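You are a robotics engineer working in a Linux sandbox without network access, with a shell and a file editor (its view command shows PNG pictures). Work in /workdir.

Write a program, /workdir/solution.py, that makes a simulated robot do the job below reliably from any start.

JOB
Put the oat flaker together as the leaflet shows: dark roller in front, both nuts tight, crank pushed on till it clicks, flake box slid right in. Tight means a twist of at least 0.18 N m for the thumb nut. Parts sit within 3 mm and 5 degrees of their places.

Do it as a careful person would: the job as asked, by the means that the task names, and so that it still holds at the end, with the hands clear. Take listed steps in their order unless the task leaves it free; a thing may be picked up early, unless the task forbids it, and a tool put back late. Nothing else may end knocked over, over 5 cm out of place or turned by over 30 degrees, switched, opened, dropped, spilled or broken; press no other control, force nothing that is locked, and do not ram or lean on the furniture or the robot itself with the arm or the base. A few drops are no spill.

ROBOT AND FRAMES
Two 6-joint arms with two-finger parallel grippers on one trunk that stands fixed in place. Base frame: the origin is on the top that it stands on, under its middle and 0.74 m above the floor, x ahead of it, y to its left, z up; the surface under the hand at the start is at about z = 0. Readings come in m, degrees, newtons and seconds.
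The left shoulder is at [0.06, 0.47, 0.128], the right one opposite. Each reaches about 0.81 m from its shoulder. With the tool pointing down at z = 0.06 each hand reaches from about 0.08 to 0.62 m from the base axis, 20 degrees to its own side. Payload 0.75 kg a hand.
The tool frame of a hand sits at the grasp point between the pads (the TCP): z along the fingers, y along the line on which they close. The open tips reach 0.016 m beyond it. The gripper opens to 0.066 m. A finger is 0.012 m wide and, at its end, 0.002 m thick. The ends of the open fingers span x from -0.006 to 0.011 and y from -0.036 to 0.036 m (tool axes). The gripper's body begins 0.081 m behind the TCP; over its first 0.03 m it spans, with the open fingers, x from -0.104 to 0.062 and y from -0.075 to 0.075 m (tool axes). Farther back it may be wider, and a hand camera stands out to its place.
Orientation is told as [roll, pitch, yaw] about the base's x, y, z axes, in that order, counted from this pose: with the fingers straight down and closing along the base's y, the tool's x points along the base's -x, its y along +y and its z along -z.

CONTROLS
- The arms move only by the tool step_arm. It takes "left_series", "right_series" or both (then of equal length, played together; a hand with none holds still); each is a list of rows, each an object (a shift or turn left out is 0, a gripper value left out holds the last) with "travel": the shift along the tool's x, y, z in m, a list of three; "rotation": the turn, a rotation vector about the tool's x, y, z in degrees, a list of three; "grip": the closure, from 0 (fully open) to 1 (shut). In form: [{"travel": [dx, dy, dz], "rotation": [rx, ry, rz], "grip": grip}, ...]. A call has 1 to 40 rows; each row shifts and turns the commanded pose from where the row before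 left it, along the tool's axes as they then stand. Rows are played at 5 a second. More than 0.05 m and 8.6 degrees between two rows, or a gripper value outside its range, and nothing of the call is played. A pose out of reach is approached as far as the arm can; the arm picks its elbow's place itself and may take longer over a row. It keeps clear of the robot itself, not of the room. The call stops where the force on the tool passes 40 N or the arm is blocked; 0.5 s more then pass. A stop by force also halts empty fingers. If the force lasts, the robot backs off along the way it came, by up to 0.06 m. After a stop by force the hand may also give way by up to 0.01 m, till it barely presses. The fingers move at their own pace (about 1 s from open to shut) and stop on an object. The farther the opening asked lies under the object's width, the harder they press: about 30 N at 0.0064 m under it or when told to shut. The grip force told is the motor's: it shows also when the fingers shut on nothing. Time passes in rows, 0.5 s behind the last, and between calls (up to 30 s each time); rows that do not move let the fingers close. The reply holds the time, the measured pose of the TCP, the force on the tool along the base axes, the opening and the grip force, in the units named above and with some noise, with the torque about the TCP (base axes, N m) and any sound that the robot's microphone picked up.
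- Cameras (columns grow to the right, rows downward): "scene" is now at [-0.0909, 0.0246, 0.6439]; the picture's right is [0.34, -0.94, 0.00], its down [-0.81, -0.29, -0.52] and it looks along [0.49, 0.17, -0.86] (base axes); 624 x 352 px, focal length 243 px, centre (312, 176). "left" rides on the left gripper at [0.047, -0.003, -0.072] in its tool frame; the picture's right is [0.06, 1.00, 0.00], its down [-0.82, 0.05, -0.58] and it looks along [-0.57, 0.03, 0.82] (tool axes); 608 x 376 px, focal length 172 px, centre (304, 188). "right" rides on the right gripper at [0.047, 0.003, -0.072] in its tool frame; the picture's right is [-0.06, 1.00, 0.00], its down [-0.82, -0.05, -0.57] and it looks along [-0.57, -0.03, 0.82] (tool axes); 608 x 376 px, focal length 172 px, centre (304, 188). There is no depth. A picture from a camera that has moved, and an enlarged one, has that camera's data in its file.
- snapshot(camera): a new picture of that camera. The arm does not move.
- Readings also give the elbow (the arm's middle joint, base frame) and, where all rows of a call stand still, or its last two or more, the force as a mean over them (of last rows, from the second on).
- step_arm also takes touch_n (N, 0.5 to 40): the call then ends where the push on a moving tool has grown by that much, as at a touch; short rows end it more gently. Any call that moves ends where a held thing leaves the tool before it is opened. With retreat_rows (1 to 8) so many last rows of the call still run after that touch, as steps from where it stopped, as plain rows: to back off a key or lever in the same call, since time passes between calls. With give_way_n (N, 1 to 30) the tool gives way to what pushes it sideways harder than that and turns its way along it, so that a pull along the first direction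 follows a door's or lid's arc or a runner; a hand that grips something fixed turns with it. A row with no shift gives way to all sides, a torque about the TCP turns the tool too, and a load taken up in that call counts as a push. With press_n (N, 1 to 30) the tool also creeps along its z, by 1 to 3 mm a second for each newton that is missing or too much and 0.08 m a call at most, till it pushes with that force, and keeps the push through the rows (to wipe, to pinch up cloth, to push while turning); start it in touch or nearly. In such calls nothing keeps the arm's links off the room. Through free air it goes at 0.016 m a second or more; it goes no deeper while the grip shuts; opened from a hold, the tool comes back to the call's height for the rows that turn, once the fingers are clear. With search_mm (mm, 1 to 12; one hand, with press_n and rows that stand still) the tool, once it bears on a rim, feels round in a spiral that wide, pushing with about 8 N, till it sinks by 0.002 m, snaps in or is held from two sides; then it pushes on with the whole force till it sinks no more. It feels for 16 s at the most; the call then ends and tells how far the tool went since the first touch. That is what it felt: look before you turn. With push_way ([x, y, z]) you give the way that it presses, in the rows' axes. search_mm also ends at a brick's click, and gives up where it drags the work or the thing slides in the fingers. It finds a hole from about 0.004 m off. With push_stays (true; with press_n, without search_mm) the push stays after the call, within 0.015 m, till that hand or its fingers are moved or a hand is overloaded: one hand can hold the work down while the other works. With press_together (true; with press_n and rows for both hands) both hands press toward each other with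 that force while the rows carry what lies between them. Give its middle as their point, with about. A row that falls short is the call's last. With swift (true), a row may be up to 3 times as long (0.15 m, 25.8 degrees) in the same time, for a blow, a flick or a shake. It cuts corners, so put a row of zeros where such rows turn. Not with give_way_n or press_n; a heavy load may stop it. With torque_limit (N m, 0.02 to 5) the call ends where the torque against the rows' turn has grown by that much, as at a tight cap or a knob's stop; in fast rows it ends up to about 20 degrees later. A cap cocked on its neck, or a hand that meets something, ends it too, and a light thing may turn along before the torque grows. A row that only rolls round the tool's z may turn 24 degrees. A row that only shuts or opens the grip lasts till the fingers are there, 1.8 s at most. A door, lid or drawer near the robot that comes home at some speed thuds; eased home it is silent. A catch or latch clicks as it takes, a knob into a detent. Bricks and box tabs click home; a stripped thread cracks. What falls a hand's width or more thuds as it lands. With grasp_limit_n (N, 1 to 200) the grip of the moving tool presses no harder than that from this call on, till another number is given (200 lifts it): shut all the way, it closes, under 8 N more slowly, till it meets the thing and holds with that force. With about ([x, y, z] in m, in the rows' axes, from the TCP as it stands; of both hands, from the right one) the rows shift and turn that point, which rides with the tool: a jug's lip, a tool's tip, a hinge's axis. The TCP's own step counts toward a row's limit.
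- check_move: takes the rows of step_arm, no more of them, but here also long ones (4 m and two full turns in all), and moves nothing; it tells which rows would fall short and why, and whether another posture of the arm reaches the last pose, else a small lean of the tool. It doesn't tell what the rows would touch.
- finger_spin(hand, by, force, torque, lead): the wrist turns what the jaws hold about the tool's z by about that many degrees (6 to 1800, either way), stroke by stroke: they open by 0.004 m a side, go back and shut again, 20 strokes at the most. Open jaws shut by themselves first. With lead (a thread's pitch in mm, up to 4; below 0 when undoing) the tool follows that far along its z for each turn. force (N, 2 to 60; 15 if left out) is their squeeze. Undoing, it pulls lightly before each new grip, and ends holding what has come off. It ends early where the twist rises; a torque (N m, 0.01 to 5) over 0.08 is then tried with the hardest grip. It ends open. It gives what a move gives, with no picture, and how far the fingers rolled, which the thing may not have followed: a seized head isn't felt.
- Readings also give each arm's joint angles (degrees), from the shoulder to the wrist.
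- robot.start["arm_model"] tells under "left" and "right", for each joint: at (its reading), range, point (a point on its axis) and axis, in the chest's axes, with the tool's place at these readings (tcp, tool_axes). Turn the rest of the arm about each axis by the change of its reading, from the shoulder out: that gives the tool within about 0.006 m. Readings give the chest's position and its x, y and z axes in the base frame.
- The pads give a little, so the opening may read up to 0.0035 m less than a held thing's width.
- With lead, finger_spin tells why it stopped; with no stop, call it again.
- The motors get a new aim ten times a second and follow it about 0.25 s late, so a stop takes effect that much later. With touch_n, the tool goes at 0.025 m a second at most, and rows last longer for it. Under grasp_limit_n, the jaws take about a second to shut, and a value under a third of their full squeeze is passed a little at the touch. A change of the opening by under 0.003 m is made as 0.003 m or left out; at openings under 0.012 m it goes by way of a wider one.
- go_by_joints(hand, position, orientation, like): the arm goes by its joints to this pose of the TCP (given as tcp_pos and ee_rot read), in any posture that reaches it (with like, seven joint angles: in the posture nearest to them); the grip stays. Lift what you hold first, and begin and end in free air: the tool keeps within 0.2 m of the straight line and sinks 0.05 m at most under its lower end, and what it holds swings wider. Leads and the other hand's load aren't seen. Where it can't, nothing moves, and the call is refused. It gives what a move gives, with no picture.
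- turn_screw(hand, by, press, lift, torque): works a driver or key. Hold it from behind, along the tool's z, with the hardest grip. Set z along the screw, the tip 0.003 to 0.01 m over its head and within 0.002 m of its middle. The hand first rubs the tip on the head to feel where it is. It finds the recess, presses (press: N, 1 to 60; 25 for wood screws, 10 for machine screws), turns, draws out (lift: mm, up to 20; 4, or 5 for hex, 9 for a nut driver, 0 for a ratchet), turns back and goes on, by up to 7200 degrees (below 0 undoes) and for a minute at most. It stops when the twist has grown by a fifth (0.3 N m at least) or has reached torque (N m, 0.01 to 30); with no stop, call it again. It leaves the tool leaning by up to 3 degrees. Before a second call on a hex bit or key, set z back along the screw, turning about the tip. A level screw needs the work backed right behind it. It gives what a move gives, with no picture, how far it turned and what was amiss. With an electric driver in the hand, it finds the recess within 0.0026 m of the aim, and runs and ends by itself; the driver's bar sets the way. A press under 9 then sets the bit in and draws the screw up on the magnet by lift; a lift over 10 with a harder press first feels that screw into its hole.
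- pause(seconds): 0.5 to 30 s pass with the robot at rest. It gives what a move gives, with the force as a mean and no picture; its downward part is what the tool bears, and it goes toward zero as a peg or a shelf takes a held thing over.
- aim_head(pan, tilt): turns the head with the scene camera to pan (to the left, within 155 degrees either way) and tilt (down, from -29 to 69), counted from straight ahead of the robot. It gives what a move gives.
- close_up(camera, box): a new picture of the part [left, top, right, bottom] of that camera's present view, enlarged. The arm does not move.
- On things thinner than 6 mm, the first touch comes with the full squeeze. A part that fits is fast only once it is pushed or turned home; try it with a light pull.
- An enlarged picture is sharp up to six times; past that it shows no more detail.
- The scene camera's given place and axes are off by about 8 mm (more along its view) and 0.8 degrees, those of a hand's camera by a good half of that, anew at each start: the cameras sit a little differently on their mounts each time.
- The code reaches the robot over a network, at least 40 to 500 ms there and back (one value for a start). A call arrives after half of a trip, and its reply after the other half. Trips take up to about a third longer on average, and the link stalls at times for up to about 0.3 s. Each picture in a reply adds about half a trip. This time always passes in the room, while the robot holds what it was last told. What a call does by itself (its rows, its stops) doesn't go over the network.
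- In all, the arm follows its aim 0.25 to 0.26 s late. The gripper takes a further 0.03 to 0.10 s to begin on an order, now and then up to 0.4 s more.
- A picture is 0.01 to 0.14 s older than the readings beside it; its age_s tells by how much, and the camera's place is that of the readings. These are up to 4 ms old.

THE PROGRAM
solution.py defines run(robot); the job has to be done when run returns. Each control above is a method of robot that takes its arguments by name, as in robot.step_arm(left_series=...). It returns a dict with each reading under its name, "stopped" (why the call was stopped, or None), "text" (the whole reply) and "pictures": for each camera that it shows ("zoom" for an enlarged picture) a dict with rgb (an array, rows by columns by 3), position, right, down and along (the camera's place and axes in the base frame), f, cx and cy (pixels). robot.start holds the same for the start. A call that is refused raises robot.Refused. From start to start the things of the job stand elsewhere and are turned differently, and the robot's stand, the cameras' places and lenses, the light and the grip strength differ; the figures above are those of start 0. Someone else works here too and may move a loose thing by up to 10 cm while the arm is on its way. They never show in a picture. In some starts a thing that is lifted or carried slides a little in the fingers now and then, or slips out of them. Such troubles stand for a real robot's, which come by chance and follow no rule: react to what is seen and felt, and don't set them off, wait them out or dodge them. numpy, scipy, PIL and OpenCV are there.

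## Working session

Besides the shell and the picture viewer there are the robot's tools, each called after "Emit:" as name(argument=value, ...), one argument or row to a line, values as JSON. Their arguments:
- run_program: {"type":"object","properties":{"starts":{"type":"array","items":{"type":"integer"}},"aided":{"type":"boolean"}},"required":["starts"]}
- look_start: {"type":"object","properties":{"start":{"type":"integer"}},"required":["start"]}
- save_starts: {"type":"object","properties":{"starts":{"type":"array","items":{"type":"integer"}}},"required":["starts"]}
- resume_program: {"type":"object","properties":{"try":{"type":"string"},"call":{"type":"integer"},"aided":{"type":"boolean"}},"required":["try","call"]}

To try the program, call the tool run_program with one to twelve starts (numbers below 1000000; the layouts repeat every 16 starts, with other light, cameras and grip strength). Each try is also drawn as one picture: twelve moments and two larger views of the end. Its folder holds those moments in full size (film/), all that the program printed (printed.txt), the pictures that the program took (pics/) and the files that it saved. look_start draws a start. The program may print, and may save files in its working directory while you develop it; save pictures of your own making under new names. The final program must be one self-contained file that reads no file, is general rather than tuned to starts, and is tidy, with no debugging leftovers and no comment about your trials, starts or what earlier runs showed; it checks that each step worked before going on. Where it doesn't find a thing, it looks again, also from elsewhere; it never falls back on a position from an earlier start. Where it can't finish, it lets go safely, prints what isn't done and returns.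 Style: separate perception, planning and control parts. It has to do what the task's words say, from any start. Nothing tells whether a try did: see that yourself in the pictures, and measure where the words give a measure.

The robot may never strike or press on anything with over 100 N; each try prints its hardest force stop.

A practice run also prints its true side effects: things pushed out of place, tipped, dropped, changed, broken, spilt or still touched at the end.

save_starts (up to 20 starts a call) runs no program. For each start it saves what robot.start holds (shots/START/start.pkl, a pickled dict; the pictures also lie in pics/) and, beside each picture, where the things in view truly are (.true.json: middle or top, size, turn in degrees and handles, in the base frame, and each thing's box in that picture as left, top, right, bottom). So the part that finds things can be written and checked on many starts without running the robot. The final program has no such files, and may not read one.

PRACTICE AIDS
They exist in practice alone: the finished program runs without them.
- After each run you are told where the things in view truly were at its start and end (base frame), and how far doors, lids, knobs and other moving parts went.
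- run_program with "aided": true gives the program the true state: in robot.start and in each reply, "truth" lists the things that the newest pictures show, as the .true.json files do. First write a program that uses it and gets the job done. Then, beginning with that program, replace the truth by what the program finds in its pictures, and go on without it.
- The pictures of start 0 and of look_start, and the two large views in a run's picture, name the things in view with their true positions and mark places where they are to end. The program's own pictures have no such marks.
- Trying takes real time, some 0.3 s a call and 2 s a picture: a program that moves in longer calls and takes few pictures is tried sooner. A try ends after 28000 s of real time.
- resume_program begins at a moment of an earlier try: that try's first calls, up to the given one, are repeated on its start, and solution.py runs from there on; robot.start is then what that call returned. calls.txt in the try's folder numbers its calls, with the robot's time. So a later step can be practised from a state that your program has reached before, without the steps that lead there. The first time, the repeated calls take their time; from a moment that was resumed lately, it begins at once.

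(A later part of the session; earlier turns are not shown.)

```bash
mkdir -p /workdir/src; cd /workdir; cat > src/10_geometry.py <<'EOF'
import cv2
import numpy as np
from scipy.optimize import least_squares
from scipy.spatial.transform import Rotation

MM = 0.001
DEG = np.pi / 180
X, Y, Z = np.eye(3)
HANDS = ("left", "right")


class Trouble(Exception):
    """A step did not work out."""


# ======================================================================================
# Geometry: poses are 4 x 4 matrices, twists are (shift, rotation vector)
# ======================================================================================

def turn(vector):
    return Rotation.from_rotvec(vector).as_matrix()


def rotvec(matrix):
    return Rotation.from_matrix(matrix[:3, :3]).as_rotvec()


def pose(place=(0, 0, 0), axes=None):
    T = np.eye(4)
    T[:3, 3] = place
    if axes is not None:
        T[:3, :3] = axes
    return T


def shift(x=0.0, y=0.0, z=0.0):
    """A pure shift, given in millimetres."""
    return pose(np.array([x, y, z], float) * MM)


def spin(axis, degrees):
    return pose(axes=turn(axis * degrees * DEG))


def inv(T):
    return pose(-T[:3, :3].T @ T[:3, 3], T[:3, :3].T)


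def apply(T, points):
    return np.asarray(points) @ T[:3, :3].T + T[:3, 3]


def nudge(T, twist):
    """Shift T and turn it about its own origin, both along the outer frame's axes."""
    return pose(T[:3, 3] + twist[:3], turn(twist[3:]) @ T[:3, :3])


def gap(start, end):
    """The twist that nudges start into end."""
    return np.r_[end[:3, 3] - start[:3, 3], rotvec(end[:3, :3] @ start[:3, :3].T)]


def norm(vector):
    return float(np.linalg.norm(vector))


def unit(vector):
    return vector / np.maximum(np.linalg.norm(vector, axis=-1, keepdims=True), 1e-12)


def heading(T):
    """The direction of T's x axis seen from above, in degrees."""
    return np.arctan2(T[1, 0], T[0, 0]) / DEG


def spread(mm, degrees):
    """Standard deviations of a twist."""
    return np.r_[np.ones(3) * mm * MM, np.ones(3) * degrees * DEG]

EOF
cat > src/20_shapes.py <<'EOF'

# ======================================================================================
# Shapes: every thing is a union of convex pieces; sizes are in millimetres
# ======================================================================================

class Piece:
    """The convex solid between two polygons that have equally many corners."""

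    def __init__(self, low, high, stuff):
        low, high = np.array(low, float) * MM, np.array(high, float) * MM
        self.stuff = stuff
        self.corners = np.vstack([low, high])
        count = len(low)
        ahead = np.roll(np.arange(count), -1)
        sides = np.cross(high[ahead] - low, high - low[ahead])
        caps = [np.cross(ring[1] - ring[0], ring[2] - ring[1]) for ring in (low, high)]
        normals = unit(np.vstack([sides, unit(np.array(caps) / MM ** 2)]) / MM ** 2)
        anchors = np.vstack([low, low[:1], high[:1]])
        outward = np.sign(np.sum(normals * (anchors - self.corners.mean(0)), axis=1))
        self.normals = normals * outward[:, None]
        self.offsets = np.sum(self.normals * anchors, axis=1)
        self.edges = []
        for i, j in enumerate(ahead):
            n = self.normals
            self.edges += [(low[i], low[j], n[i], n[count]), (high[i], high[j], n[i], n[count + 1]),
                           (low[j], high[j], n[i], n[j])]

    def holds(self, points):
        return np.all(points @ self.normals.T <= self.offsets, axis=-1)

    def hides(self, eye, points, margin):
        """Which points lie behind this piece, grown by margin, when seen from eye."""
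        room = self.offsets + margin - self.normals @ eye
        rate = (points - eye) @ self.normals.T
        with np.errstate(divide="ignore", invalid="ignore"):
            cut = room / rate
        enter = np.where(rate < 0, cut, 0).max(1)
        leave = np.where(rate > 0, cut, 1).min(1)
        return enter < np.minimum(leave, 1)


def _lift(outline, axis, level):
    return np.insert(np.array(outline, float), axis, level, axis=1)


def prism(outline, axis, span, stuff, far_outline=None):
    far = outline if far_outline is None else far_outline
    return Piece(_lift(outline, axis, span[0]), _lift(far, axis, span[1]), stuff)


def oblong(a, b):
    return [(a[0], b[0]), (a[1], b[0]), (a[1], b[1]), (a[0], b[1])]


def block(x, y, z, stuff):
    return prism(oblong(x, y), 2, z, stuff)


def circle(centre, radius, count=32):
    angles = np.arange(count) * 2 * np.pi / count
    return np.array(centre) + radius * np.c_[np.cos(angles), np.sin(angles)]


def rod(axis, centre, radius, span, stuff):
    return prism(circle(centre, radius, 32 if radius > 5 else 20), axis, span, stuff)


def rim(axis, centre, radius, level, facing, stuff):
    """The edge round a hole in a face whose normal points along facing (+1 or -1) times the axis."""
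    ring = _lift(circle(centre, radius, 24), axis, level) * MM
    inward = unit(ring.mean(0) - ring)
    return [(ring[i - 1], ring[i], np.eye(3)[axis] * facing, inward[i], stuff) for i in range(len(ring))]


class Shape:
    """Pieces, and points along those of their edges that can show in a picture."""

    def __init__(self, pieces, rims=(), spacing=1.0):
        self.pieces = pieces
        self.corners = np.vstack([piece.corners for piece in pieces])
        self.stuffs = sorted({piece.stuff for piece in pieces})
        edges = [edge + (piece.stuff,) for piece in pieces for edge in piece.edges]
        rows = []
        for index, (a, b, first, second, stuff) in enumerate(edges + list(rims)):
            count = max(1, round(norm(b - a) / (spacing * MM)))
            for part in (np.arange(count) + 0.5) / count:
                rows.append(np.r_[a + part * (b - a), unit(b - a), first, second,
                                  self.stuffs.index(stuff), index >= len(edges)])
        rows = np.array(rows)
        rows = rows[(rows[:, 13] > 0) | self._stands_out(rows[:, :3], rows[:, 3:6], rows[:, 6:9], rows[:, 9:12])]
        self.points, self.tangents, self.first, self.second = np.split(rows[:, :12], 4, axis=1)
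        self.stuff = rows[:, 12].astype(int)
        self.sharp = np.sum(self.first * self.second, axis=1) < np.cos(30 * DEG)

    def _stands_out(self, points, tangents, first, second):
        """Edges that no other piece covers or carries on."""
        covered = np.zeros(len(points), bool)
        for own, other in ((first, second), (second, first)):
            along = unit(np.cross(tangents, own))
            along *= -np.sign(np.sum(along * other, axis=1))[:, None]
            probe = points + 0.3 * MM * along + 0.1 * MM * own
            for piece in self.pieces:
                covered |= piece.holds(probe)
        return ~covered

    def hides(self, eye, points, margin):
        hidden = np.zeros(len(points), bool)
        for piece in self.pieces:
            hidden |= piece.hides(eye, points, margin)
        return hidden


def make_body():
    """Origin on the table between the slots; x to the back, the crank's side is -y."""
    pieces = [block((-125, 89), (-70, 70), (0, PLATE_TOP), "wood")]
    for side in ((31, 47), (-47, -31)):
        outlines = [oblong((-90, 90), (PLATE_TOP, SLOT_FLOOR)),
                    [(-13, SLOT_FLOOR), (13, SLOT_FLOOR), (13, WALL_TOP - 8), (10, WALL_TOP),
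                     (-10, WALL_TOP), (-13, WALL_TOP - 8)]]
        for end in (1, -1):
            outlines.append([(24 * end, SLOT_FLOOR), (90 * end, SLOT_FLOOR), (90 * end, WALL_TOP),
                             (27 * end, WALL_TOP), (24 * end, WALL_TOP - 8)])
        pieces += [prism(outline, 1, side, "wood") for outline in outlines]
    pieces += [block((-90, -62.5), (-31, 31), (101, BLOCK_TOP), "wood"),
               block((62.5, 90), (-31, 31), (PLATE_TOP, BLOCK_TOP), "wood")]
    pieces += [rod(2, (x, 0), 3, (BLOCK_TOP, STUD_TOP), "steel") for x in (-STUD_X, STUD_X)]
    return Shape(pieces, spacing=2.0)


PLATE_TOP, SLOT_FLOOR, WALL_TOP, BLOCK_TOP, STUD_TOP = 8, 94, 140, 152, 168
SLOT_X, STUD_X = 18.5, 76.5
BODY = make_body()
EOF
cat > src/30_vision.py <<'EOF'

# ======================================================================================
# Perception: pictures, colours, and fitting shapes to what the pictures show
# ======================================================================================

class Picture:
    """A picture with its camera's pose; tint is the colour of the table top in that camera."""

    def __init__(self, data, camera=None, tint=None):
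        self.f, self.cx, self.cy = data["f"], data["cx"] - 0.5, data["cy"] - 0.5
        self.camera = camera
        if camera is None:
            axes = Rotation.from_matrix(np.c_[data["right"], data["down"], data["along"]]).as_matrix()
            self.camera = pose(data["position"], axes)
        self.rgb = np.asarray(data["rgb"], np.float32)
        self.height, self.width = self.rgb.shape[:2]
        self.tone = np.log(cv2.GaussianBlur(self.rgb, (0, 0), 0.7) + 25)
        self.tint = tint
        self._masks = {}

    def project(self, points):
        local = apply(inv(self.camera), points)
        depth = np.maximum(local[..., 2:], 1e-3)
        return local[..., :2] / depth * self.f + (self.cx, self.cy)

    def rays(self, pixels):
        flat = (np.asarray(pixels, float) - (self.cx, self.cy)) / self.f
        return np.insert(flat, 2, 1.0, axis=-1) @ self.camera[:3, :3].T

    def on_level(self, pixels, z):
        rays, eye = self.rays(pixels), self.camera[:3, 3]
        return eye + rays * (z - eye[2]) / np.minimum(rays[..., 2:], -1e-3)

    def shows(self, pixels, border=0):
        return np.all((pixels > border) & (pixels < np.array([self.width, self.height]) - 1 - border), axis=-1)

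    def outline(self, shape, T, stuff=None, grow=0):
        """The mask of the pixels that the shape covers."""
        mask = np.zeros((self.height, self.width), np.uint8)
        for piece in shape.pieces:
            if stuff is None or piece.stuff == stuff:
                pixels = np.clip(self.project(apply(T, piece.corners)), -2e4, 2e4)
                cv2.fillConvexPoly(mask, cv2.convexHull(np.round(pixels * 8).astype(np.int32)), 1, shift=3)
        return cv2.dilate(mask, np.ones((2 * grow + 1,) * 2, np.uint8)) if grow else mask


def sample(image, pixels):
    pixels = pixels.astype(np.float32)
    return cv2.remap(image, pixels[..., 0], pixels[..., 1], cv2.INTER_LINEAR, borderMode=cv2.BORDER_REPLICATE)


def visible_edges(picture, shape, T, screens, most=500):
    """Indices of the shape's edge points that the picture shows; screens are (shape, pose, margin)."""
    eye = apply(inv(T), picture.camera[:3, 3])
    sight = unit(eye - shape.points)
    a, b = np.sum(sight * shape.first, axis=1), np.sum(sight * shape.second, axis=1)
    chosen = np.where(shape.sharp, np.maximum(a, b) > 0.05, a * b < 0)
    chosen &= np.abs(np.sum(sight * shape.tangents, axis=1)) < 0.97
    local = apply(inv(picture.camera) @ T, shape.points)
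    pixels = picture.project(apply(T, shape.points))
    index = np.flatnonzero(chosen & picture.shows(pixels, 3) & (local[:, 2] > 0.02))
    if len(index) > 2 * most:
        index = index[np.linspace(0, len(index) - 1, 2 * most).astype(int)]
    index = index[~shape.hides(eye, shape.points[index] + MM * sight[index], -0.05 * MM)]
    for other, place, margin in screens:
        into = inv(place) @ T
        lifted = shape.points[index] + (MM + max(margin, 0)) * sight[index]
        index = index[~other.hides(apply(into, eye), apply(into, lifted), margin)]
    return index


class Trace:
    """The colour steps that lie across a shape's edges in one picture."""

    def __init__(self, picture, shape, T, screens, reach):
        self.picture = picture
        index = visible_edges(picture, shape, T, screens)
        self.points = shape.points[index]
        self.count = len(index)
        if not self.count:
            return
        self.pixels = picture.project(apply(T, self.points))
        along = unit(picture.project(apply(T, self.points + 1e-4 * shape.tangents[index])) - self.pixels)
        self.across = np.c_[-along[:, 1], along[:, 0]]
        offsets = np.arange(-reach - 2, reach + 3)
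        line = self.pixels[:, None] + offsets[None, :, None] * self.across[:, None]
        tone = sum(sample(picture.tone, line + k * along[:, None]) for k in (-2, -1, 0, 1, 2)) / 5
        step = np.linalg.norm(tone[:, 2:] - tone[:, :-2], axis=2)
        before, here, after = step[:, :-2], step[:, 1:-1], step[:, 2:]
        peak = (here >= before) & (here > after) & (here > 0.04) & picture.shows(line[:, 2:-2])
        self.offsets = offsets[2:-2] + 0.5 * (after - before) / np.maximum(2 * here - before - after, 1e-6)
        self.strength = np.where(peak, here / (here + 0.15), 0)

    def match(self, T, width):
        """Per edge point: how far off the likeliest step lies, its weight, and the rate per twist of T."""
        camera, world = self.picture.camera, apply(T, self.points)
        moved = np.sum((self.picture.project(world) - self.pixels) * self.across, axis=1)
        miss = self.offsets - moved[:, None]
        weight = self.strength * np.exp(-0.5 * (miss / width) ** 2)
        best = np.arange(self.count), weight.argmax(1)
        local = apply(inv(camera), world)
        pull = np.c_[self.across, -np.sum(self.across * local[:, :2], axis=1) / local[:, 2]]
        pull = (pull * self.picture.f / local[:, 2:]) @ camera[:3, :3].T
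        return miss[best], weight[best], np.c_[pull, np.cross(world - T[:3, 3], pull)]


class Fit:
    """A fitted pose, what the pictures alone tell of it, and the share of its edges that were found."""

    def __init__(self, T, information, support, count):
        self.pose, self.information, self.support, self.count = T, information, support, count


def fit_shape(pictures, shape, guess, doubt, screens=(), widths=(6, 3, 1.5, 1.0), start=None):
    """Move the shape from guess, which is trusted to within doubt, until its edges lie on the pictures'."""
    T = guess if start is None else start
    prior = np.diag(1 / doubt ** 2) if doubt.ndim == 1 else np.linalg.inv(doubt)
    information, found, count = np.zeros((6, 6)), 0, 0
    for width in widths:
        traces = [Trace(picture, shape, T, screens, int(2.5 * width + 2)) for picture in pictures]
        traces = [trace for trace in traces if trace.count]
        for _ in range(5):
            information, push, found, count = np.zeros((6, 6)), np.zeros(6), 0, 0
            for trace in traces:
                miss, weight, rate = trace.match(T, width)
                found += np.sum((weight > 0) & (np.abs(miss) < 1.5))
                count += trace.count
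                weight = weight * min(1.0, 60 / trace.count) / width ** 2
                information += rate.T @ (rate * weight[:, None])
                push += rate.T @ (weight * miss)
            T = nudge(T, np.linalg.solve(information + prior, push + prior @ gap(T, guess)))
    return Fit(T, information, found / max(count, 1), count)
EOF
cat > dev.py <<'EOF'
import glob, json, pickle, sys
for _f in sorted(glob.glob('/workdir/src/*.py')):
    exec(compile(open(_f).read(),_f,'exec'))
np.set_printoptions(precision=4,suppress=True,linewidth=170)
def rawpic(path):
    d=json.load(open(path[:-4]+'.json')); d['rgb']=cv2.imread(path)[:,:,::-1].copy(); return d
def loadpic(path,**k): return Picture(rawpic(path),**k)
def draw(pic,items,scale=2,screens=()):
    im=cv2.resize(pic.rgb[:,:,::-1].astype(np.uint8),None,fx=scale,fy=scale,interpolation=cv2.INTER_CUBIC)
    cols=[(0,0,255),(255,0,255),(0,255,255),(255,128,0),(0,255,0)]
    for k,(sh,T) in enumerate(items):
        idx=visible_edges(pic,sh,T,screens,most=3000)
        for u,v in (pic.project(apply(T,sh.points[idx]))+0.5)*scale-0.5:
            cv2.circle(im,(int(round(u*16)),int(round(v*16))),12,cols[k%5],-1,cv2.LINE_AA,4)
    return im
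def mont(ims,nc,out):
    h=max(i.shape[0] for i in ims); w=max(i.shape[1] for i in ims); nr=(len(ims)+nc-1)//nc
    M=np.zeros((nr*h,nc*w,3),np.uint8)
    for k,i in enumerate(ims): M[k//nc*h:k//nc*h+i.shape[0],k%nc*w:k%nc*w+i.shape[1]]=i
    cv2.imwrite(out,M)
def fmt(tw): return '[%6.1f %6.1f %6.1f | %5.2f %5.2f %5.2f]'%tuple(np.r_[tw[:3]/MM,tw[3:]/DEG])
EOF
cat > t1.py <<'EOF'
from dev import *
import time
print(len(BODY.points))
ims=[]
for f,w in [('runs/004_start9/pics/035_zoom.png',[0.6876,-2.0845,-4.7959,-2.9837,6.0825,-0.7004]),('runs/004_start9/pics/052_zoom.png',[7.0409,3.225,-5.053,-14.4464,10.6603,-2.264]),('runs/003_start9/pics/011_zoom.png',[-1.2049,0.1269,-0.6983,-7.148,9.3905,1.6876])]:
    p=loadpic(f); w=np.array(w); p.camera=nudge(p.camera,np.r_[w[3:]*MM,w[:3]/100])
    T=pose([0.265,-0.044,0]); t=time.time()
    r=fit_shape([p],BODY,nudge(T,np.r_[.002,.002,0,0,0,.02]),spread(10,5)); print(time.time()-t,fmt(gap(T,r.pose)),r.support,r.count,fmt(np.sqrt(np.diag(np.linalg.inv(r.information)))))
    ims.append(draw(p,[(BODY,r.pose)]))
mont(ims[:2],1,'tmp/a.png')
EOF
python3 t1.py
```

```text
2538
0.04369521141052246 [   0.0    0.3    0.6 |  0.14 -0.02 -0.05] 0.9008464328899637 827 [   0.4    0.2    0.3 |  0.10  0.19  0.09]
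0.037474870681762695 [  -0.1   -0.0    1.3 |  0.22  0.03  0.18] 0.831942789034565 839 [   0.4    0.4    0.6 |  0.20  0.20  0.18]
0.036528587341308594 [  -2.4    0.6    2.7 |  0.15  0.07 -0.01] 0.9219620958751393 897 [   0.9    0.4    1.2 |  0.18  0.26  0.16]
```

View /workdir/tmp/a.png

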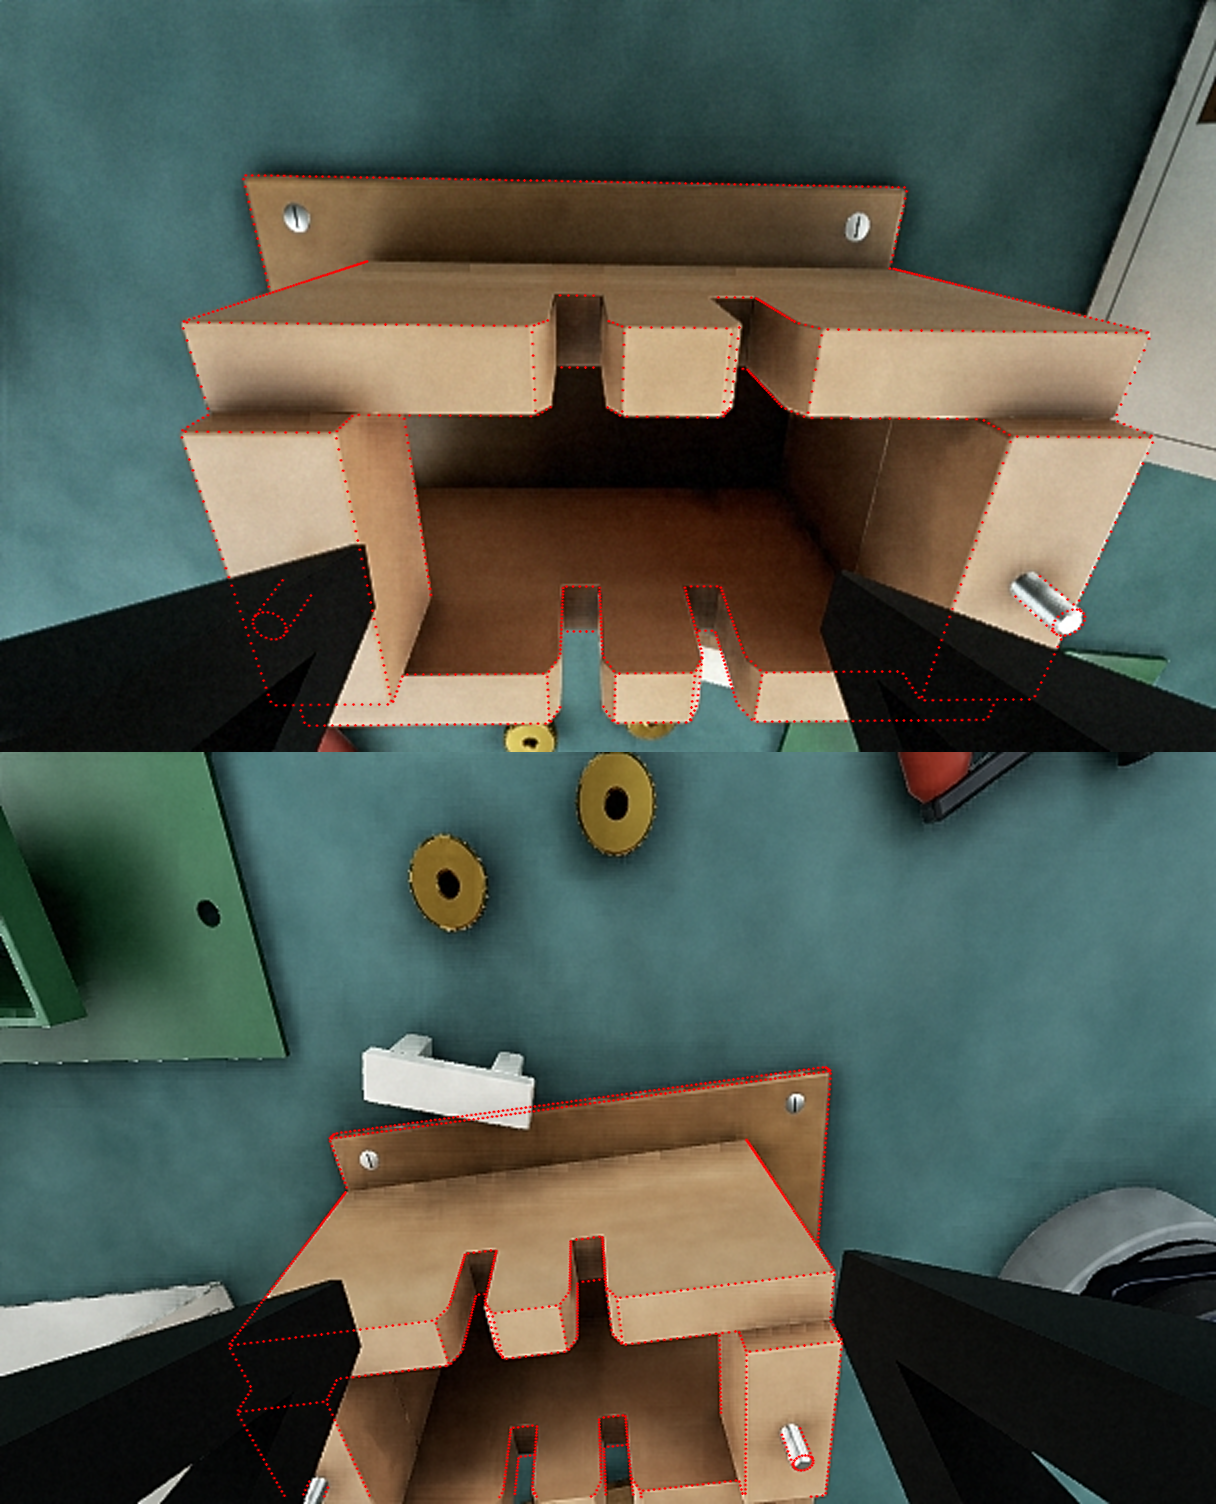

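```bash
cd /workdir; cat > src/50_kinematics.py <<'EOF'

# ======================================================================================
# Planning: the arm's kinematics
# ======================================================================================

DOWN = np.diag([-1.0, 1.0, -1.0])


def tool_pose(reading, side):
    axes = Rotation.from_euler("xyz", reading[side + "_ee_rot"], degrees=True).as_matrix() @ DOWN
    return pose(reading[side + "_tcp_pos"], axes)


def pointing_down(place, yaw):
    return pose(place, turn(Z * yaw * DEG) @ DOWN)


class Linkage:
    """Waist, shoulder, elbow and a three-axis wrist, as the robot's arm model describes them."""

    def __init__(self, start, side):
        model = start["arm_model"][side]
        points = np.array(model["point"])
        self.shoulder = points[1] + np.round(start["chest position"], 3)
        self.sense = np.sign(model["axis"][0][2])
        self.upper, self.fore = norm(points[3] - points[1]), norm(points[5] - points[3])
        self.hand = norm(np.array(model["tcp"]) - points[5])
        out = turn(Z * self.sense * model["at"][0] * DEG) @ X
        self.crook = np.arctan2((points[3] - points[1]) @ out, points[3, 2] - points[1, 2]) - model["at"][1] * DEG
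        self.limits = np.delete(model["range"], 2, axis=0) * DEG

    def frames(self, q):
        """The frames after each joint, then the tool's."""
        axes = (Z * self.sense, Y, Y, Z * self.sense, Y, Z * self.sense)
        upper = self.upper * np.array([np.sin(self.crook), 0, np.cos(self.crook)])
        links = (self.shoulder, 0 * Z, upper, self.fore * Z, 0 * Z, 0 * Z)
        frames, T = [], np.eye(4)
        for link, rotation in zip(links, turn(np.array(axes) * np.asarray(q)[:, None])):
            T = T @ pose(link, rotation)
            frames.append(T)
        return frames + [T @ pose(self.hand * Z)]

    def forward(self, q):
        return self.frames(q)[-1]

    def jacobian(self, q):
        frames = self.frames(q)
        axes = [T[:3, :3] @ axis for T, axis in zip(frames, (Z * self.sense, Y, Y, Z * self.sense, Y, Z * self.sense))]
        return np.array([np.r_[np.cross(a, frames[-1][:3, 3] - T[:3, 3]), a] for a, T in zip(axes, frames)]).T

    def inverse(self, T):
        """Joint angles with the elbow up, or None out of reach."""
        wrist = T[:3, 3] - self.hand * T[:3, 2] - self.shoulder
        bend = (wrist @ wrist - self.upper ** 2 - self.fore ** 2) / (2 * self.upper * self.fore)
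        if abs(bend) > 1:
            return None
        bend, waist = np.arccos(bend), np.arctan2(wrist[1], wrist[0])
        lean = np.arctan2(np.hypot(*wrist[:2]), wrist[2]) - np.arctan2(
            self.fore * np.sin(bend), self.upper + self.fore * np.cos(bend))
        rest = (turn(Z * waist) @ turn(Y * (lean + bend))).T @ T[:3, :3]
        roll, spin_ = np.arctan2(rest[1, 2], rest[0, 2]), np.arctan2(rest[2, 1], -rest[2, 0])
        return np.array([waist * self.sense, lean - self.crook, bend + self.crook, roll * self.sense,
                         np.arccos(np.clip(rest[2, 2], -1, 1)), spin_ * self.sense])
EOF
cat > x_rig.py <<'EOF'

import pickle
np.set_printoptions(precision=4,suppress=True,linewidth=170)
def fmt(tw): return '[%6.1f %6.1f %6.1f | %5.2f %5.2f %5.2f]'%tuple(np.r_[tw[:3]/MM,tw[3:]/DEG])
class XR:
    def __init__(s,robot):
        s.r=robot; s.last=robot.start; s.log=[('start',{},dict(robot.start),None)]
        s.kin={h:Linkage(robot.start,h) for h in HANDS}
        s.cmd={h:tool_pose(robot.start,h) for h in HANDS}
    def call(s,name,**k):
        r=getattr(s.r,name)(**k)
        if 'left_tcp_pos' in r: s.last=r
        s.log.append((name,k,dict(r),dict(s.cmd)))
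        for l in r['text'].split('\n'):
            if 'reach' in l or 'heard' in l or 'sound' in l: print('   !!',l)
        if r['stopped']: print('   stopped',r['stopped'])
        return r
    def play(s,h,Ts,grip=None,**k):
        rows=[]
        for T in Ts:
            D=inv(s.cmd[h])@T; n=int(max(1,np.ceil(norm(D[:3,3])/0.035),np.ceil(norm(rotvec(D))/DEG/8)))
            T0=s.cmd[h]; g=gap(T0,T)
            for i in range(1,n+1):
                Ti=nudge(T0,g*i/n); D=inv(s.cmd[h])@Ti; s.cmd[h]=Ti
                rows.append({'travel':D[:3,3].tolist(),'rotation':(rotvec(D)/DEG).tolist()})
        if grip is not None: rows[0]['grip']=grip
        return s.call('step_arm',**{h+'_series':rows},**k)
    def go(s,h,T,**k):
        r=s.play(h,[T,T],**k); print(h,T[:3,3],fmt(gap(T,tool_pose(r,h))),r[h+'_contact_force']); return r
    def shot(s,h,box=None):
        return s.call('snapshot',camera=h) if box is None else s.call('close_up',camera=h,box=[int(b) for b in box])
    def zoom_at(s,h,P,half):
        p=Picture(s.shot(h)['pictures'][h]); u,v=p.project(np.array(P)); hh=half*p.height/p.width
        u=np.clip(u,half,p.width-half); v=np.clip(v,hh,p.height-hh)
        return s.shot(h,[u-half,v-hh,u+half,v+hh])
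    def save(s): pickle.dump(s.log,open('log.pkl','wb'))
EOF
cat > x_run.py <<'EOF'
def run(robot):
    x=XR(robot)
    h='right'; k=x.kin[h]
    T=pointing_down([0.265,-0.10,0.21],90)
    x.go(h,pointing_down([0.265,-0.12,0.26],90)); x.go(h,T)
    q0=k.inverse(T)
    for j in range(6):
        amp=[0.6,0.8,0.8,1.5,1.5,1.5][j]
        for a in np.r_[np.linspace(0,1,5)[1:],np.linspace(1,-1,9)[1:],np.linspace(-1,1,9)[1:],0]:
            q=q0.copy(); q[j]+=a*amp*DEG
            x.play(h,[k.forward(q)])
    rng=np.random.default_rng(0)
    for t in range(12):
        q=q0+rng.normal(size=6)*1.5*DEG; x.play(h,[k.forward(q)])
        amp=np.array([0.4,0.6,0.6,1,1,1])*DEG
        seq=[1,-.8,.6,-.45,.3,-.15,0] if t<6 else [1,1,-.75,-.75,.5,.5,-.25,-.25,0]
        x.play(h,[k.forward(q0+a*amp) for a in seq])
    x.save()
EOF
cat src/10*.py src/20*.py src/30*.py src/50*.py x_rig.py x_run.py > solution.py; python3 -c "
from dev import *
s=pickle.load(open('shots/9/start.pkl','rb'))
for h in HANDS:
    k=Linkage(s,h); T=tool_pose(s,h); q=k.inverse(T); print(q/DEG,s[h+'_joint angles'],fmt(gap(k.forward(q),T)),k.upper,k.fore,k.hand,k.crook/DEG)
"
```

```text
[  0.0928  -2.921   82.1036  -0.1012 101.3175   0.0729] [0.1, -2.9, 0.0, 82.1, -0.1, 101.3, 0.0] [   0.0    0.0    0.0 | -0.00 -0.00 -0.00] 0.30592448414600626 0.29993167555294986 0.19980733219779495 11.236121295666045
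[ 17.8203  -9.7767  88.7636  -0.1006 101.3598  17.8002] [17.8, -9.8, 0.0, 88.8, -0.1, 101.4, 17.7] [  -0.0    0.0   -0.0 | -0.00  0.00  0.00] 0.30589339646353925 0.2999824328189903 0.19980450445372847 11.235886633697026
```

Emit:
run_program(
  starts=[9],
)

```text
start 9: the program ran to its end; ended at 141 s after 152 calls; force stops 0; side effects: none; picture: runs/005_start9/film.png
truly, at the start (base frame, m): dark drive roller middle [0.216, 0.128, 0.026], turned -171.0 degrees; pale roller middle [0.289, 0.149, 0.026], turned -171.0 degrees; bearing keeper middle [0.296, -0.139, 0.024], turned 73.0 degrees; bearing keeper middle [0.383, 0.165, 0.024], turned 144.0 degrees; hopper middle [0.451, -0.207, 0.028], turned 84.0 degrees; flake box middle [0.335, 0.316, 0.022], turned 14.0 degrees; thumb nut middle [0.225, -0.212, 0.007], turned -105.0 degrees; thumb nut middle [0.286, -0.198, 0.007], turned -107.0 degrees; crank middle [0.092, -0.227, 0.01], turned 27.0 degrees; lid middle [0.62, -0.58, 0.167], turned -90.0 degrees; leaflet middle [0.535, 0.15, 0.133], turned -91.0 degrees; glass storage jar middle [0.62, -0.58, 0.082], turned -90.0 degrees
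truly, at the end (base frame, m): dark drive roller middle [0.216, 0.128, 0.026], turned -171.0 degrees; pale roller middle [0.289, 0.149, 0.026], turned -171.0 degrees; bearing keeper middle [0.296, -0.139, 0.024], turned 73.0 degrees; bearing keeper middle [0.383, 0.165, 0.024], turned 144.0 degrees; hopper middle [0.451, -0.207, 0.028], turned 84.0 degrees; flake box middle [0.335, 0.316, 0.022], turned 14.0 degrees; thumb nut middle [0.225, -0.212, 0.007], turned -105.0 degrees; thumb nut middle [0.286, -0.198, 0.007], turned -107.0 degrees; crank middle [0.092, -0.227, 0.01], turned 27.0 degrees; roller rest middle [0.25, 0.142, 0.006], turned -81.0 degrees; leaflet middle [0.535, 0.15, 0.133], turned -91.0 degrees
right [ 0.265 -0.12   0.26 ] [  -0.2   -3.8   -0.5 | -0.30 -0.40 -0.30] [-2.2, -4.5, -2.4]
right [ 0.265 -0.1    0.21 ] [   1.0   -2.0    2.4 | -0.10 -0.50  0.00] [-0.6, 0.7, 2.2]
```

```bash
cd /workdir; cat > an3.py <<'EOF'
from dev import *
log=pickle.load(open(sorted(glob.glob('runs/*/log.pkl'))[-1],'rb'))
h='right'; k=Linkage(log[0][2],h); q0=k.inverse(pointing_down([0.265,-0.10,0.21],90)); print(q0/DEG)
L=log[3:]
for j in range(6):
    print('joint',j)
    print(' cmd ',' '.join('%5.2f'%((k.inverse(c[h])-q0)[j]/DEG) for n,a,r,c in L[j*21:j*21+21]))
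    print(' got ',' '.join('%5.2f'%((k.inverse(tool_pose(r,h))-q0)[j]/DEG) for n,a,r,c in L[j*21:j*21+21]))
    print(' read',' '.join('%5.2f'%(np.delete(r[h+'_joint angles'],2)[j]-q0[j]/DEG) for n,a,r,c in L[j*21:j*21+21]))
for i,(n,a,r,c) in enumerate(L[126:]):
    print(i,((k.inverse(tool_pose(r,h))-k.inverse(c[h]))/DEG).round(2),fmt(gap(c[h],tool_pose(r,h))) if i%2 else '',r['time_s'])
EOF
python3 an3.py
```

```text
[ 61.0112  12.4773  77.1907   0.      90.3319 -28.9888]
joint 0
 cmd   0.15  0.30  0.45  0.60  0.45  0.30  0.15  0.00 -0.15 -0.30 -0.45 -0.60 -0.45 -0.30 -0.15  0.00  0.15  0.30  0.45  0.60  0.00
 got   0.16  0.32  0.48  0.65  0.65  0.64  0.58  0.48  0.28  0.17  0.01 -0.23 -0.25 -0.25 -0.09  0.09  0.23  0.44  0.54  0.71  0.40
 read  0.19  0.29  0.49  0.69  0.69  0.69  0.59  0.49  0.29  0.19 -0.01 -0.21 -0.21 -0.21 -0.11  0.09  0.29  0.39  0.49  0.69  0.39
joint 1
 cmd   0.20  0.40  0.60  0.80  0.60  0.40  0.20 -0.00 -0.20 -0.40 -0.60 -0.80 -0.60 -0.40 -0.20 -0.00  0.20  0.40  0.60  0.80 -0.00
 got  -0.03 -0.09  0.24  0.22  0.23  0.29  0.31  0.34  0.32  0.33  0.31  0.34  0.25  0.23  0.23  0.23  0.26  0.25  0.24  0.19  0.22
 read -0.08 -0.08  0.22  0.22  0.32  0.32  0.32  0.32  0.32  0.32  0.32  0.32  0.22  0.22  0.22  0.22  0.22  0.22  0.22  0.22  0.22
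joint 2
 cmd   0.20  0.40  0.60  0.80  0.60  0.40  0.20  0.00 -0.20 -0.40 -0.60 -0.80 -0.60 -0.40 -0.20  0.00  0.20  0.40  0.60  0.80  0.00
 got   0.74  0.83  0.82  1.03  1.07  1.07  1.01  0.79  0.69  0.51  0.53 -0.02  0.00  0.02  0.31  0.28  0.32  0.47  0.94  1.06  0.52
 read  0.71  0.81  0.81  1.01  1.01  1.01  1.01  0.81  0.71  0.51  0.51  0.01  0.01  0.01  0.31  0.31  0.31  0.41  0.91  1.11  0.51
joint 3
 cmd   0.37  0.75  1.12  1.50  1.13  0.75  0.38  0.00 -0.37 -0.75 -1.12 -1.50 -1.13 -0.75 -0.38 -0.00  0.37  0.75  1.12  1.50  0.00
 got  -0.48 -0.12  0.33  0.69  0.60  0.33  0.11 -0.34 -0.70 -1.15 -1.51 -1.82 -1.73 -1.73 -1.32 -0.52 -0.52  0.29  0.29  0.96 -0.34
 read -0.50 -0.10  0.30  0.70  0.60  0.30  0.10 -0.40 -0.80 -1.10 -1.50 -1.90 -1.80 -1.80 -1.40 -0.50 -0.50  0.30  0.30  0.90 -0.30
joint 4
 cmd   0.38  0.75  1.12  1.50  1.12  0.75  0.38  0.00 -0.38 -0.75 -1.12 -1.50 -1.12 -0.75 -0.38  0.00  0.38  0.75  1.13  1.50  0.00
 got   0.04  0.17  0.87  1.07  1.19  1.11  0.61  0.09  0.14 -0.56 -0.84 -1.34 -1.22 -1.04 -1.02 -0.80 -0.04  0.52  0.63  0.86  0.34
 read  0.07  0.27  0.87  1.17  1.27  1.27  0.57  0.17  0.17 -0.53 -0.83 -1.33 -1.13 -1.03 -0.93 -0.73 -0.03  0.47  0.67  0.87  0.47
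joint 5
 cmd   0.38  0.75  1.13  1.50  1.13  0.75  0.38  0.00 -0.37 -0.75 -1.12 -1.50 -1.12 -0.75 -0.37  0.00  0.38  0.75  1.13  1.50  0.00
 got   0.32  0.72  1.16  1.54  1.54  1.13  0.82  0.55  0.14 -0.19 -0.47 -0.88 -0.84 -0.58 -0.59 -0.28  0.34  0.84  1.21  1.22  0.51
 read  0.29  0.69  1.09  1.49  1.49  1.09  0.79  0.39  0.09 -0.21 -0.51 -0.91 -0.91 -0.61 -0.61 -0.31  0.29  0.79  1.19  1.19  0.49
0 [ 0.03  0.41 -0.17 -0.63  0.45 -0.02]  105.4
1 [-0.03  0.2   0.58 -0.44  0.01 -0.13] [   0.7   -2.4   -4.5 | -0.90 -0.00  0.10] 107.4
2 [-0.24 -0.56  0.92 -0.25  0.17 -0.15]  108.2
3 [ 0.2   0.95  0.48 -0.72 -0.12  0.21] [   0.9   -0.5   -9.5 | -1.50 -0.00  0.00] 110.2
4 [ 0.54  1.32  1.16 -0.41  0.15  0.52]  110.9
5 [ 0.11  0.9   0.4  -0.67 -0.07  0.21] [   1.4   -0.7   -8.7 | -1.40  0.00 -0.10] 113.1
6 [-0.07 -0.58  0.59 -0.91  0.24  0.  ]  113.9
7 [ 0.26  0.97  0.39 -0.73 -0.05  0.06] [   0.6   -0.2   -9.2 | -1.50 -0.00  0.20] 115.9
8 [-0.02  0.85  0.73 -0.29  0.42 -0.01]  116.7
9 [ 0.27  1.01  0.21 -0.72  0.1   0.37] [   0.6    0.0   -8.5 | -1.50  0.00 -0.10] 118.7
10 [ 0.48  1.28  0.5  -0.81 -0.3   0.13]  119.5
11 [ 0.21  0.94  0.36 -0.72  0.01  0.32] [   0.8   -0.5   -8.8 | -1.50  0.00 -0.10] 121.5
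12 [ 0.34  1.11  0.1  -0.72  0.24 -0.15]  122.3
13 [ 0.41  0.88  0.35 -0.76  0.17  0.51] [  -0.6   -0.4   -8.3 | -1.60  0.00 -0.10] 124.7
14 [ 0.17 -0.34  0.02 -0.66 -0.42  0.15]  125.5
15 [ 0.16  0.89  0.28 -0.63  0.19  0.26] [   0.7   -0.9   -8.0 | -1.50  0.10 -0.10] 127.8
16 [ 0.05 -0.75  0.13 -0.47  0.08  0.06]  128.6
17 [ 0.18  1.02  0.43 -0.77 -0.06  0.09] [   1.2   -0.6   -9.8 | -1.60 -0.00  0.10] 131.0
18 [ 0.19  0.46 -0.03 -0.92  0.3   0.15]  131.9
19 [ 0.13  0.95  0.54 -0.69 -0.04  0.04] [   1.0   -1.1   -9.8 | -1.60  0.10  0.10] 134.3
20 [ 0.36  1.58 -0.02 -0.57 -0.32  0.41]  135.1
21 [ 0.15 -0.21  1.14 -0.7  -0.29 -0.05] [  -0.4   -3.5   -4.4 | -0.90 -0.30  0.20] 137.5
22 [ 0.1  -0.95  0.59 -0.36 -0.4   0.25]  138.3
23 [ 0.1   0.99  0.55 -0.65  0.27  0.21] [   0.6   -2.1  -10.1 | -1.90  0.30 -0.10] 140.7
```

```bash
cd /workdir; cat > x_run.py <<'EOF'
def lean(place,yaw,about_y=0,about_x=0):
    return pointing_down(place,yaw)@spin(Y,about_y)@spin(X,about_x)
def run(robot):
    x=XR(robot)
    h='right'
    # fingers
    x.go(h,lean([0.2,-0.25,0.2],0))
    x.shot(h); x.zoom_at('scene',[0.2,-0.25,0.25],100)
    x.play(h,[x.cmd[h]],grip=0.5); print(x.last['right_width']); x.shot(h)
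    x.play(h,[x.cmd[h]],grip=0.8); print(x.last['right_width']); x.shot(h)
    x.play(h,[x.cmd[h]],grip=1.0); print(x.last['right_width']); x.shot(h)
    x.play(h,[x.cmd[h]],grip=0.0); print(x.last['right_width'])
    x.go(h,lean([0.2,-0.25,0.2],-45,-45)); x.shot(h); x.zoom_at('scene',x.cmd[h][:3,3]-0.06*x.cmd[h][:3,2],100)
    x.go(h,lean([0.2,-0.25,0.2],45,0,-40)); x.shot(h); x.zoom_at('scene',x.cmd[h][:3,3]-0.06*x.cmd[h][:3,2],100)
    # crank, nuts, keeper, hopper
    x.go(h,lean([0.12,-0.22,0.15],90))
    x.go(h,lean([0.092,-0.21,0.07],90)); x.zoom_at(h,[0.092,-0.227,0.01],130)
    x.go(h,lean([0.12,-0.19,0.12],0));
    x.go(h,lean([0.09,-0.2,0.07],-60,20)); x.zoom_at(h,[0.092,-0.227,0.01],130)
    x.go(h,lean([0.12,-0.21,0.12],0));
    x.go(h,lean([0.25,-0.21,0.05],0)); x.zoom_at(h,[0.225,-0.212,0.01],80); x.zoom_at(h,[0.296,-0.139,0.024],100)
    x.go(h,lean([0.3,-0.2,0.09],70)); x.zoom_at(h,[0.296,-0.139,0.024],80)
    x.go(h,lean([0.42,-0.2,0.16],0)); x.shot(h)
    x.go(h,lean([0.45,-0.16,0.14],90)); x.shot(h)
    x.go(h,lean([0.3,-0.2,0.27],90)); x.shot(h)
    for p,yaw,a,b in [([0.265,-0.02,0.22],90,0,0),([0.265,-0.02,0.22],90,-20,0),([0.265,-0.044,0.22],45,0,0),([0.29,-0.044,0.22],0,0,0),([0.2,-0.044,0.22],0,0,0),([0.29,-0.044,0.22],-45,0,0),([0.265,-0.07,0.22],-75,0,0),([0.265,-0.07,0.25],-20,0,20),([0.265,-0.07,0.25],40,15,-20),([0.34,-0.3,0.25],90,0,0),([0.15,-0.25,0.1],90,0,0)]:
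        x.go(h,lean(p,yaw,a,b)); x.shot(h)
    x.go(h,lean([0.3,-0.4,0.29],0))
    h='left'
    x.go(h,lean([0.3,0.33,0.2],0)); x.shot(h)
    x.go(h,lean([0.36,0.316,0.11],0)); x.shot(h)
    x.go(h,lean([0.335,0.28,0.11],-80)); x.shot(h)
    x.go(h,lean([0.25,0.1,0.12],-80)); x.shot(h)
    x.go(h,lean([0.26,0.13,0.09],0)); x.shot(h);x.zoom_at(h,[0.216,0.128,0.026],130)
    x.go(h,lean([0.25,0.15,0.26],-90)); x.shot(h)
    for p,yaw,a,b in [([0.265,-0.02,0.22],-90,-15,0),([0.265,-0.06,0.22],-90,-25,0),([0.265,0.0,0.22],-45,-10,0),([0.29,0.02,0.22],0,0,0),([0.2,0.02,0.22],0,0,0),([0.25,0.02,0.22],45,0,0)]:
        x.go(h,lean(p,yaw,a,b)); x.shot(h)
    x.go(h,lean([0.3,0.4,0.29],0))
    x.zoom_at('scene',[0.265,-0.044,0.08],100)
    x.zoom_at('scene',[0.0,0,0.0],100)
    x.save()
EOF
cat src/10*.py src/20*.py src/30*.py src/50*.py x_rig.py x_run.py > solution.py; python3 -c "
from dev import *
def lean(place,yaw,about_y=0,about_x=0):
    return pointing_down(place,yaw)@spin(Y,about_y)@spin(X,about_x)
print(lean([0,0,0],-90,-15)[:3,2],lean([0,0,0],90,-20)[:3,2])
"
```

```text
[ 0.     -0.2588 -0.9659] [ 0.      0.342  -0.9397]
```

Emit:
run_program(
  starts=[9],
  aided=true,
)

```text
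start 9: the program ran to its end; ended at 98 s after 96 calls; force stops 0; side effects: none; picture: runs/006_start9/film.png
truly, at the start (base frame, m): dark drive roller middle [0.216, 0.128, 0.026], turned -171.0 degrees; pale roller middle [0.289, 0.149, 0.026], turned -171.0 degrees; bearing keeper middle [0.296, -0.139, 0.024], turned 73.0 degrees; bearing keeper middle [0.383, 0.165, 0.024], turned 144.0 degrees; hopper middle [0.451, -0.207, 0.028], turned 84.0 degrees; flake box middle [0.335, 0.316, 0.022], turned 14.0 degrees; thumb nut middle [0.225, -0.212, 0.007], turned -105.0 degrees; thumb nut middle [0.286, -0.198, 0.007], turned -107.0 degrees; crank middle [0.092, -0.227, 0.01], turned 27.0 degrees; lid middle [0.62, -0.58, 0.167], turned -90.0 degrees; leaflet middle [0.535, 0.15, 0.133], turned -91.0 degrees; glass storage jar middle [0.62, -0.58, 0.082], turned -90.0 degrees
truly, at the end (base frame, m): dark drive roller middle [0.216, 0.128, 0.026], turned -171.0 degrees; pale roller middle [0.289, 0.149, 0.026], turned -171.0 degrees; bearing keeper middle [0.296, -0.139, 0.024], turned 73.0 degrees; bearing keeper middle [0.383, 0.165, 0.024], turned 144.0 degrees; hopper middle [0.451, -0.207, 0.028], turned 84.0 degrees; flake box middle [0.335, 0.316, 0.022], turned 14.0 degrees; thumb nut middle [0.225, -0.212, 0.007], turned -105.0 degrees; thumb nut middle [0.286, -0.198, 0.007], turned -107.0 degrees; crank middle [0.092, -0.227, 0.01], turned 27.0 degrees; roller rest middle [0.25, 0.142, 0.006], turned -81.0 degrees; leaflet middle [0.535, 0.15, 0.133], turned -91.0 degrees; lid middle [0.62, -0.58, 0.167], turned -90.0 degrees
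-3.8, -1.7]
right [ 0.45 -0.16  0.14] [   0.1   -1.9    0.1 | -0.40 -0.10 -0.30] [-4.5, -3.6, -0.8]
right [ 0.3  -0.2   0.27] [   4.1    3.0   -5.8 | -1.00  0.20 -0.00] [2.9, 2.5, 1.6]
right [ 0.265 -0.02   0.22 ] [   0.0   -1.6   -1.2 | -0.60 -0.50  0.00] [-2.8, -6.4, -2.1]
right [ 0.265 -0.02   0.22 ] [   0.4    1.8  -15.5 | -2.20  0.29 -0.30] [1.6, 6.0, 0.8]
right [ 0.265 -0.044  0.22 ] [  -0.1   -2.0   -0.8 | -0.35 -0.35  0.00] [-3.1, -5.8, -2.8]
right [ 0.29  -0.044  0.22 ] [  -1.0   -0.3    0.1 | -0.60 -0.40  0.50] [-3.3, -5.1, -2.9]
right [ 0.2   -0.044  0.22 ] [   3.8    1.7  -15.1 | -2.30  0.10  0.20] [2.3, 5.9, 2.5]
right [ 0.29  -0.044  0.22 ] [  -1.8   -1.7   -1.4 | -0.49 -0.50  0.40] [-3.5, -4.6, -3.3]
right [ 0.265 -0.07   0.22 ] [   2.8    1.7  -13.4 | -2.02  0.18  0.19] [2.6, 4.5, 2.0]
   !! right hand out of reach, approached as far as the arm can: row 8 (row 8: joint 5 at its end (1 is at the shoulder); short by 0.004 m and 6.0 degrees)
right [ 0.265 -0.07   0.25 ] [   0.1   -2.9   -6.1 |  2.11 -3.13 -8.04] [-3.3, -7.3, -3.5]
right [ 0.265 -0.07   0.25 ] [   1.6    0.2  -19.8 |  0.18 -2.22 -7.61] [3.5, 6.1, 2.2]
right [ 0.34 -0.3   0.25] [ -30.6   -7.8  -16.7 |  1.89 -1.73 -7.73] [2.9, 2.2, 1.7]
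right [ 0.15 -0.25  0.1 ] [ -13.5   22.0  -14.4 |  2.61 -3.08 -7.57] [0.8, -0.9, 3.0]
right [ 0.3  -0.4   0.29] [ -49.4   -7.0  -21.2 |  2.64 -2.67 -7.24] [-3.0, -0.8, -3.1]
left [0.3  0.33 0.2 ] [   1.1    0.2   -1.7 |  0.70  0.40 -0.10] [2.8, -1.3, 0.9]
left [0.36  0.316 0.11 ] [  -1.5   -0.3    3.9 |  0.10 -0.60  0.00] [-0.5, -0.4, 1.1]
left [0.335 0.28  0.11 ] [   1.9    0.8    1.7 |  0.11 -0.59  0.40] [1.0, -0.3, 1.6]
left [0.25 0.1  0.12] [   1.8    2.6    0.8 |  0.43 -0.74 -0.10] [-0.8, 2.9, -1.0]
left [0.26 0.13 0.09] [   0.2    0.6   -9.3 |  2.00  0.09 -0.30] [1.6, -4.0, -0.9]
left [0.25 0.15 0.26] [   1.3   -2.0  -10.5 |  1.90  0.21  0.40] [0.0, 0.8, -2.6]
left [ 0.265 -0.02   0.22 ] [   0.0    3.7   -3.4 |  1.40 -0.59 -0.15] [-1.2, 5.7, -0.6]
left [ 0.265 -0.06   0.22 ] [   0.9    4.0   -2.1 |  1.20 -0.55  0.35] [-1.0, 3.1, 0.0]
left [0.265 0.    0.22 ] [   1.2   -2.2  -17.6 |  2.11 -0.13 -0.14] [0.4, -0.4, -1.1]
left [0.29 0.02 0.22] [  -1.3   -1.0   -1.1 |  0.70 -0.60 -0.40] [-0.4, 0.3, 0.3]
left [0.2  0.02 0.22] [   2.7   -2.5  -17.3 |  2.50 -0.20 -0.20] [2.1, -5.6, 1.3]
left [0.25 0.02 0.22] [  -0.6    0.1   -1.4 |  0.49 -0.64 -0.50] [-2.8, 5.3, -2.9]
left [0.3  0.4  0.29] [   2.0   -2.2   -2.2 |  0.30  0.20 -0.00] [2.6, -1.5, 0.4]
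```

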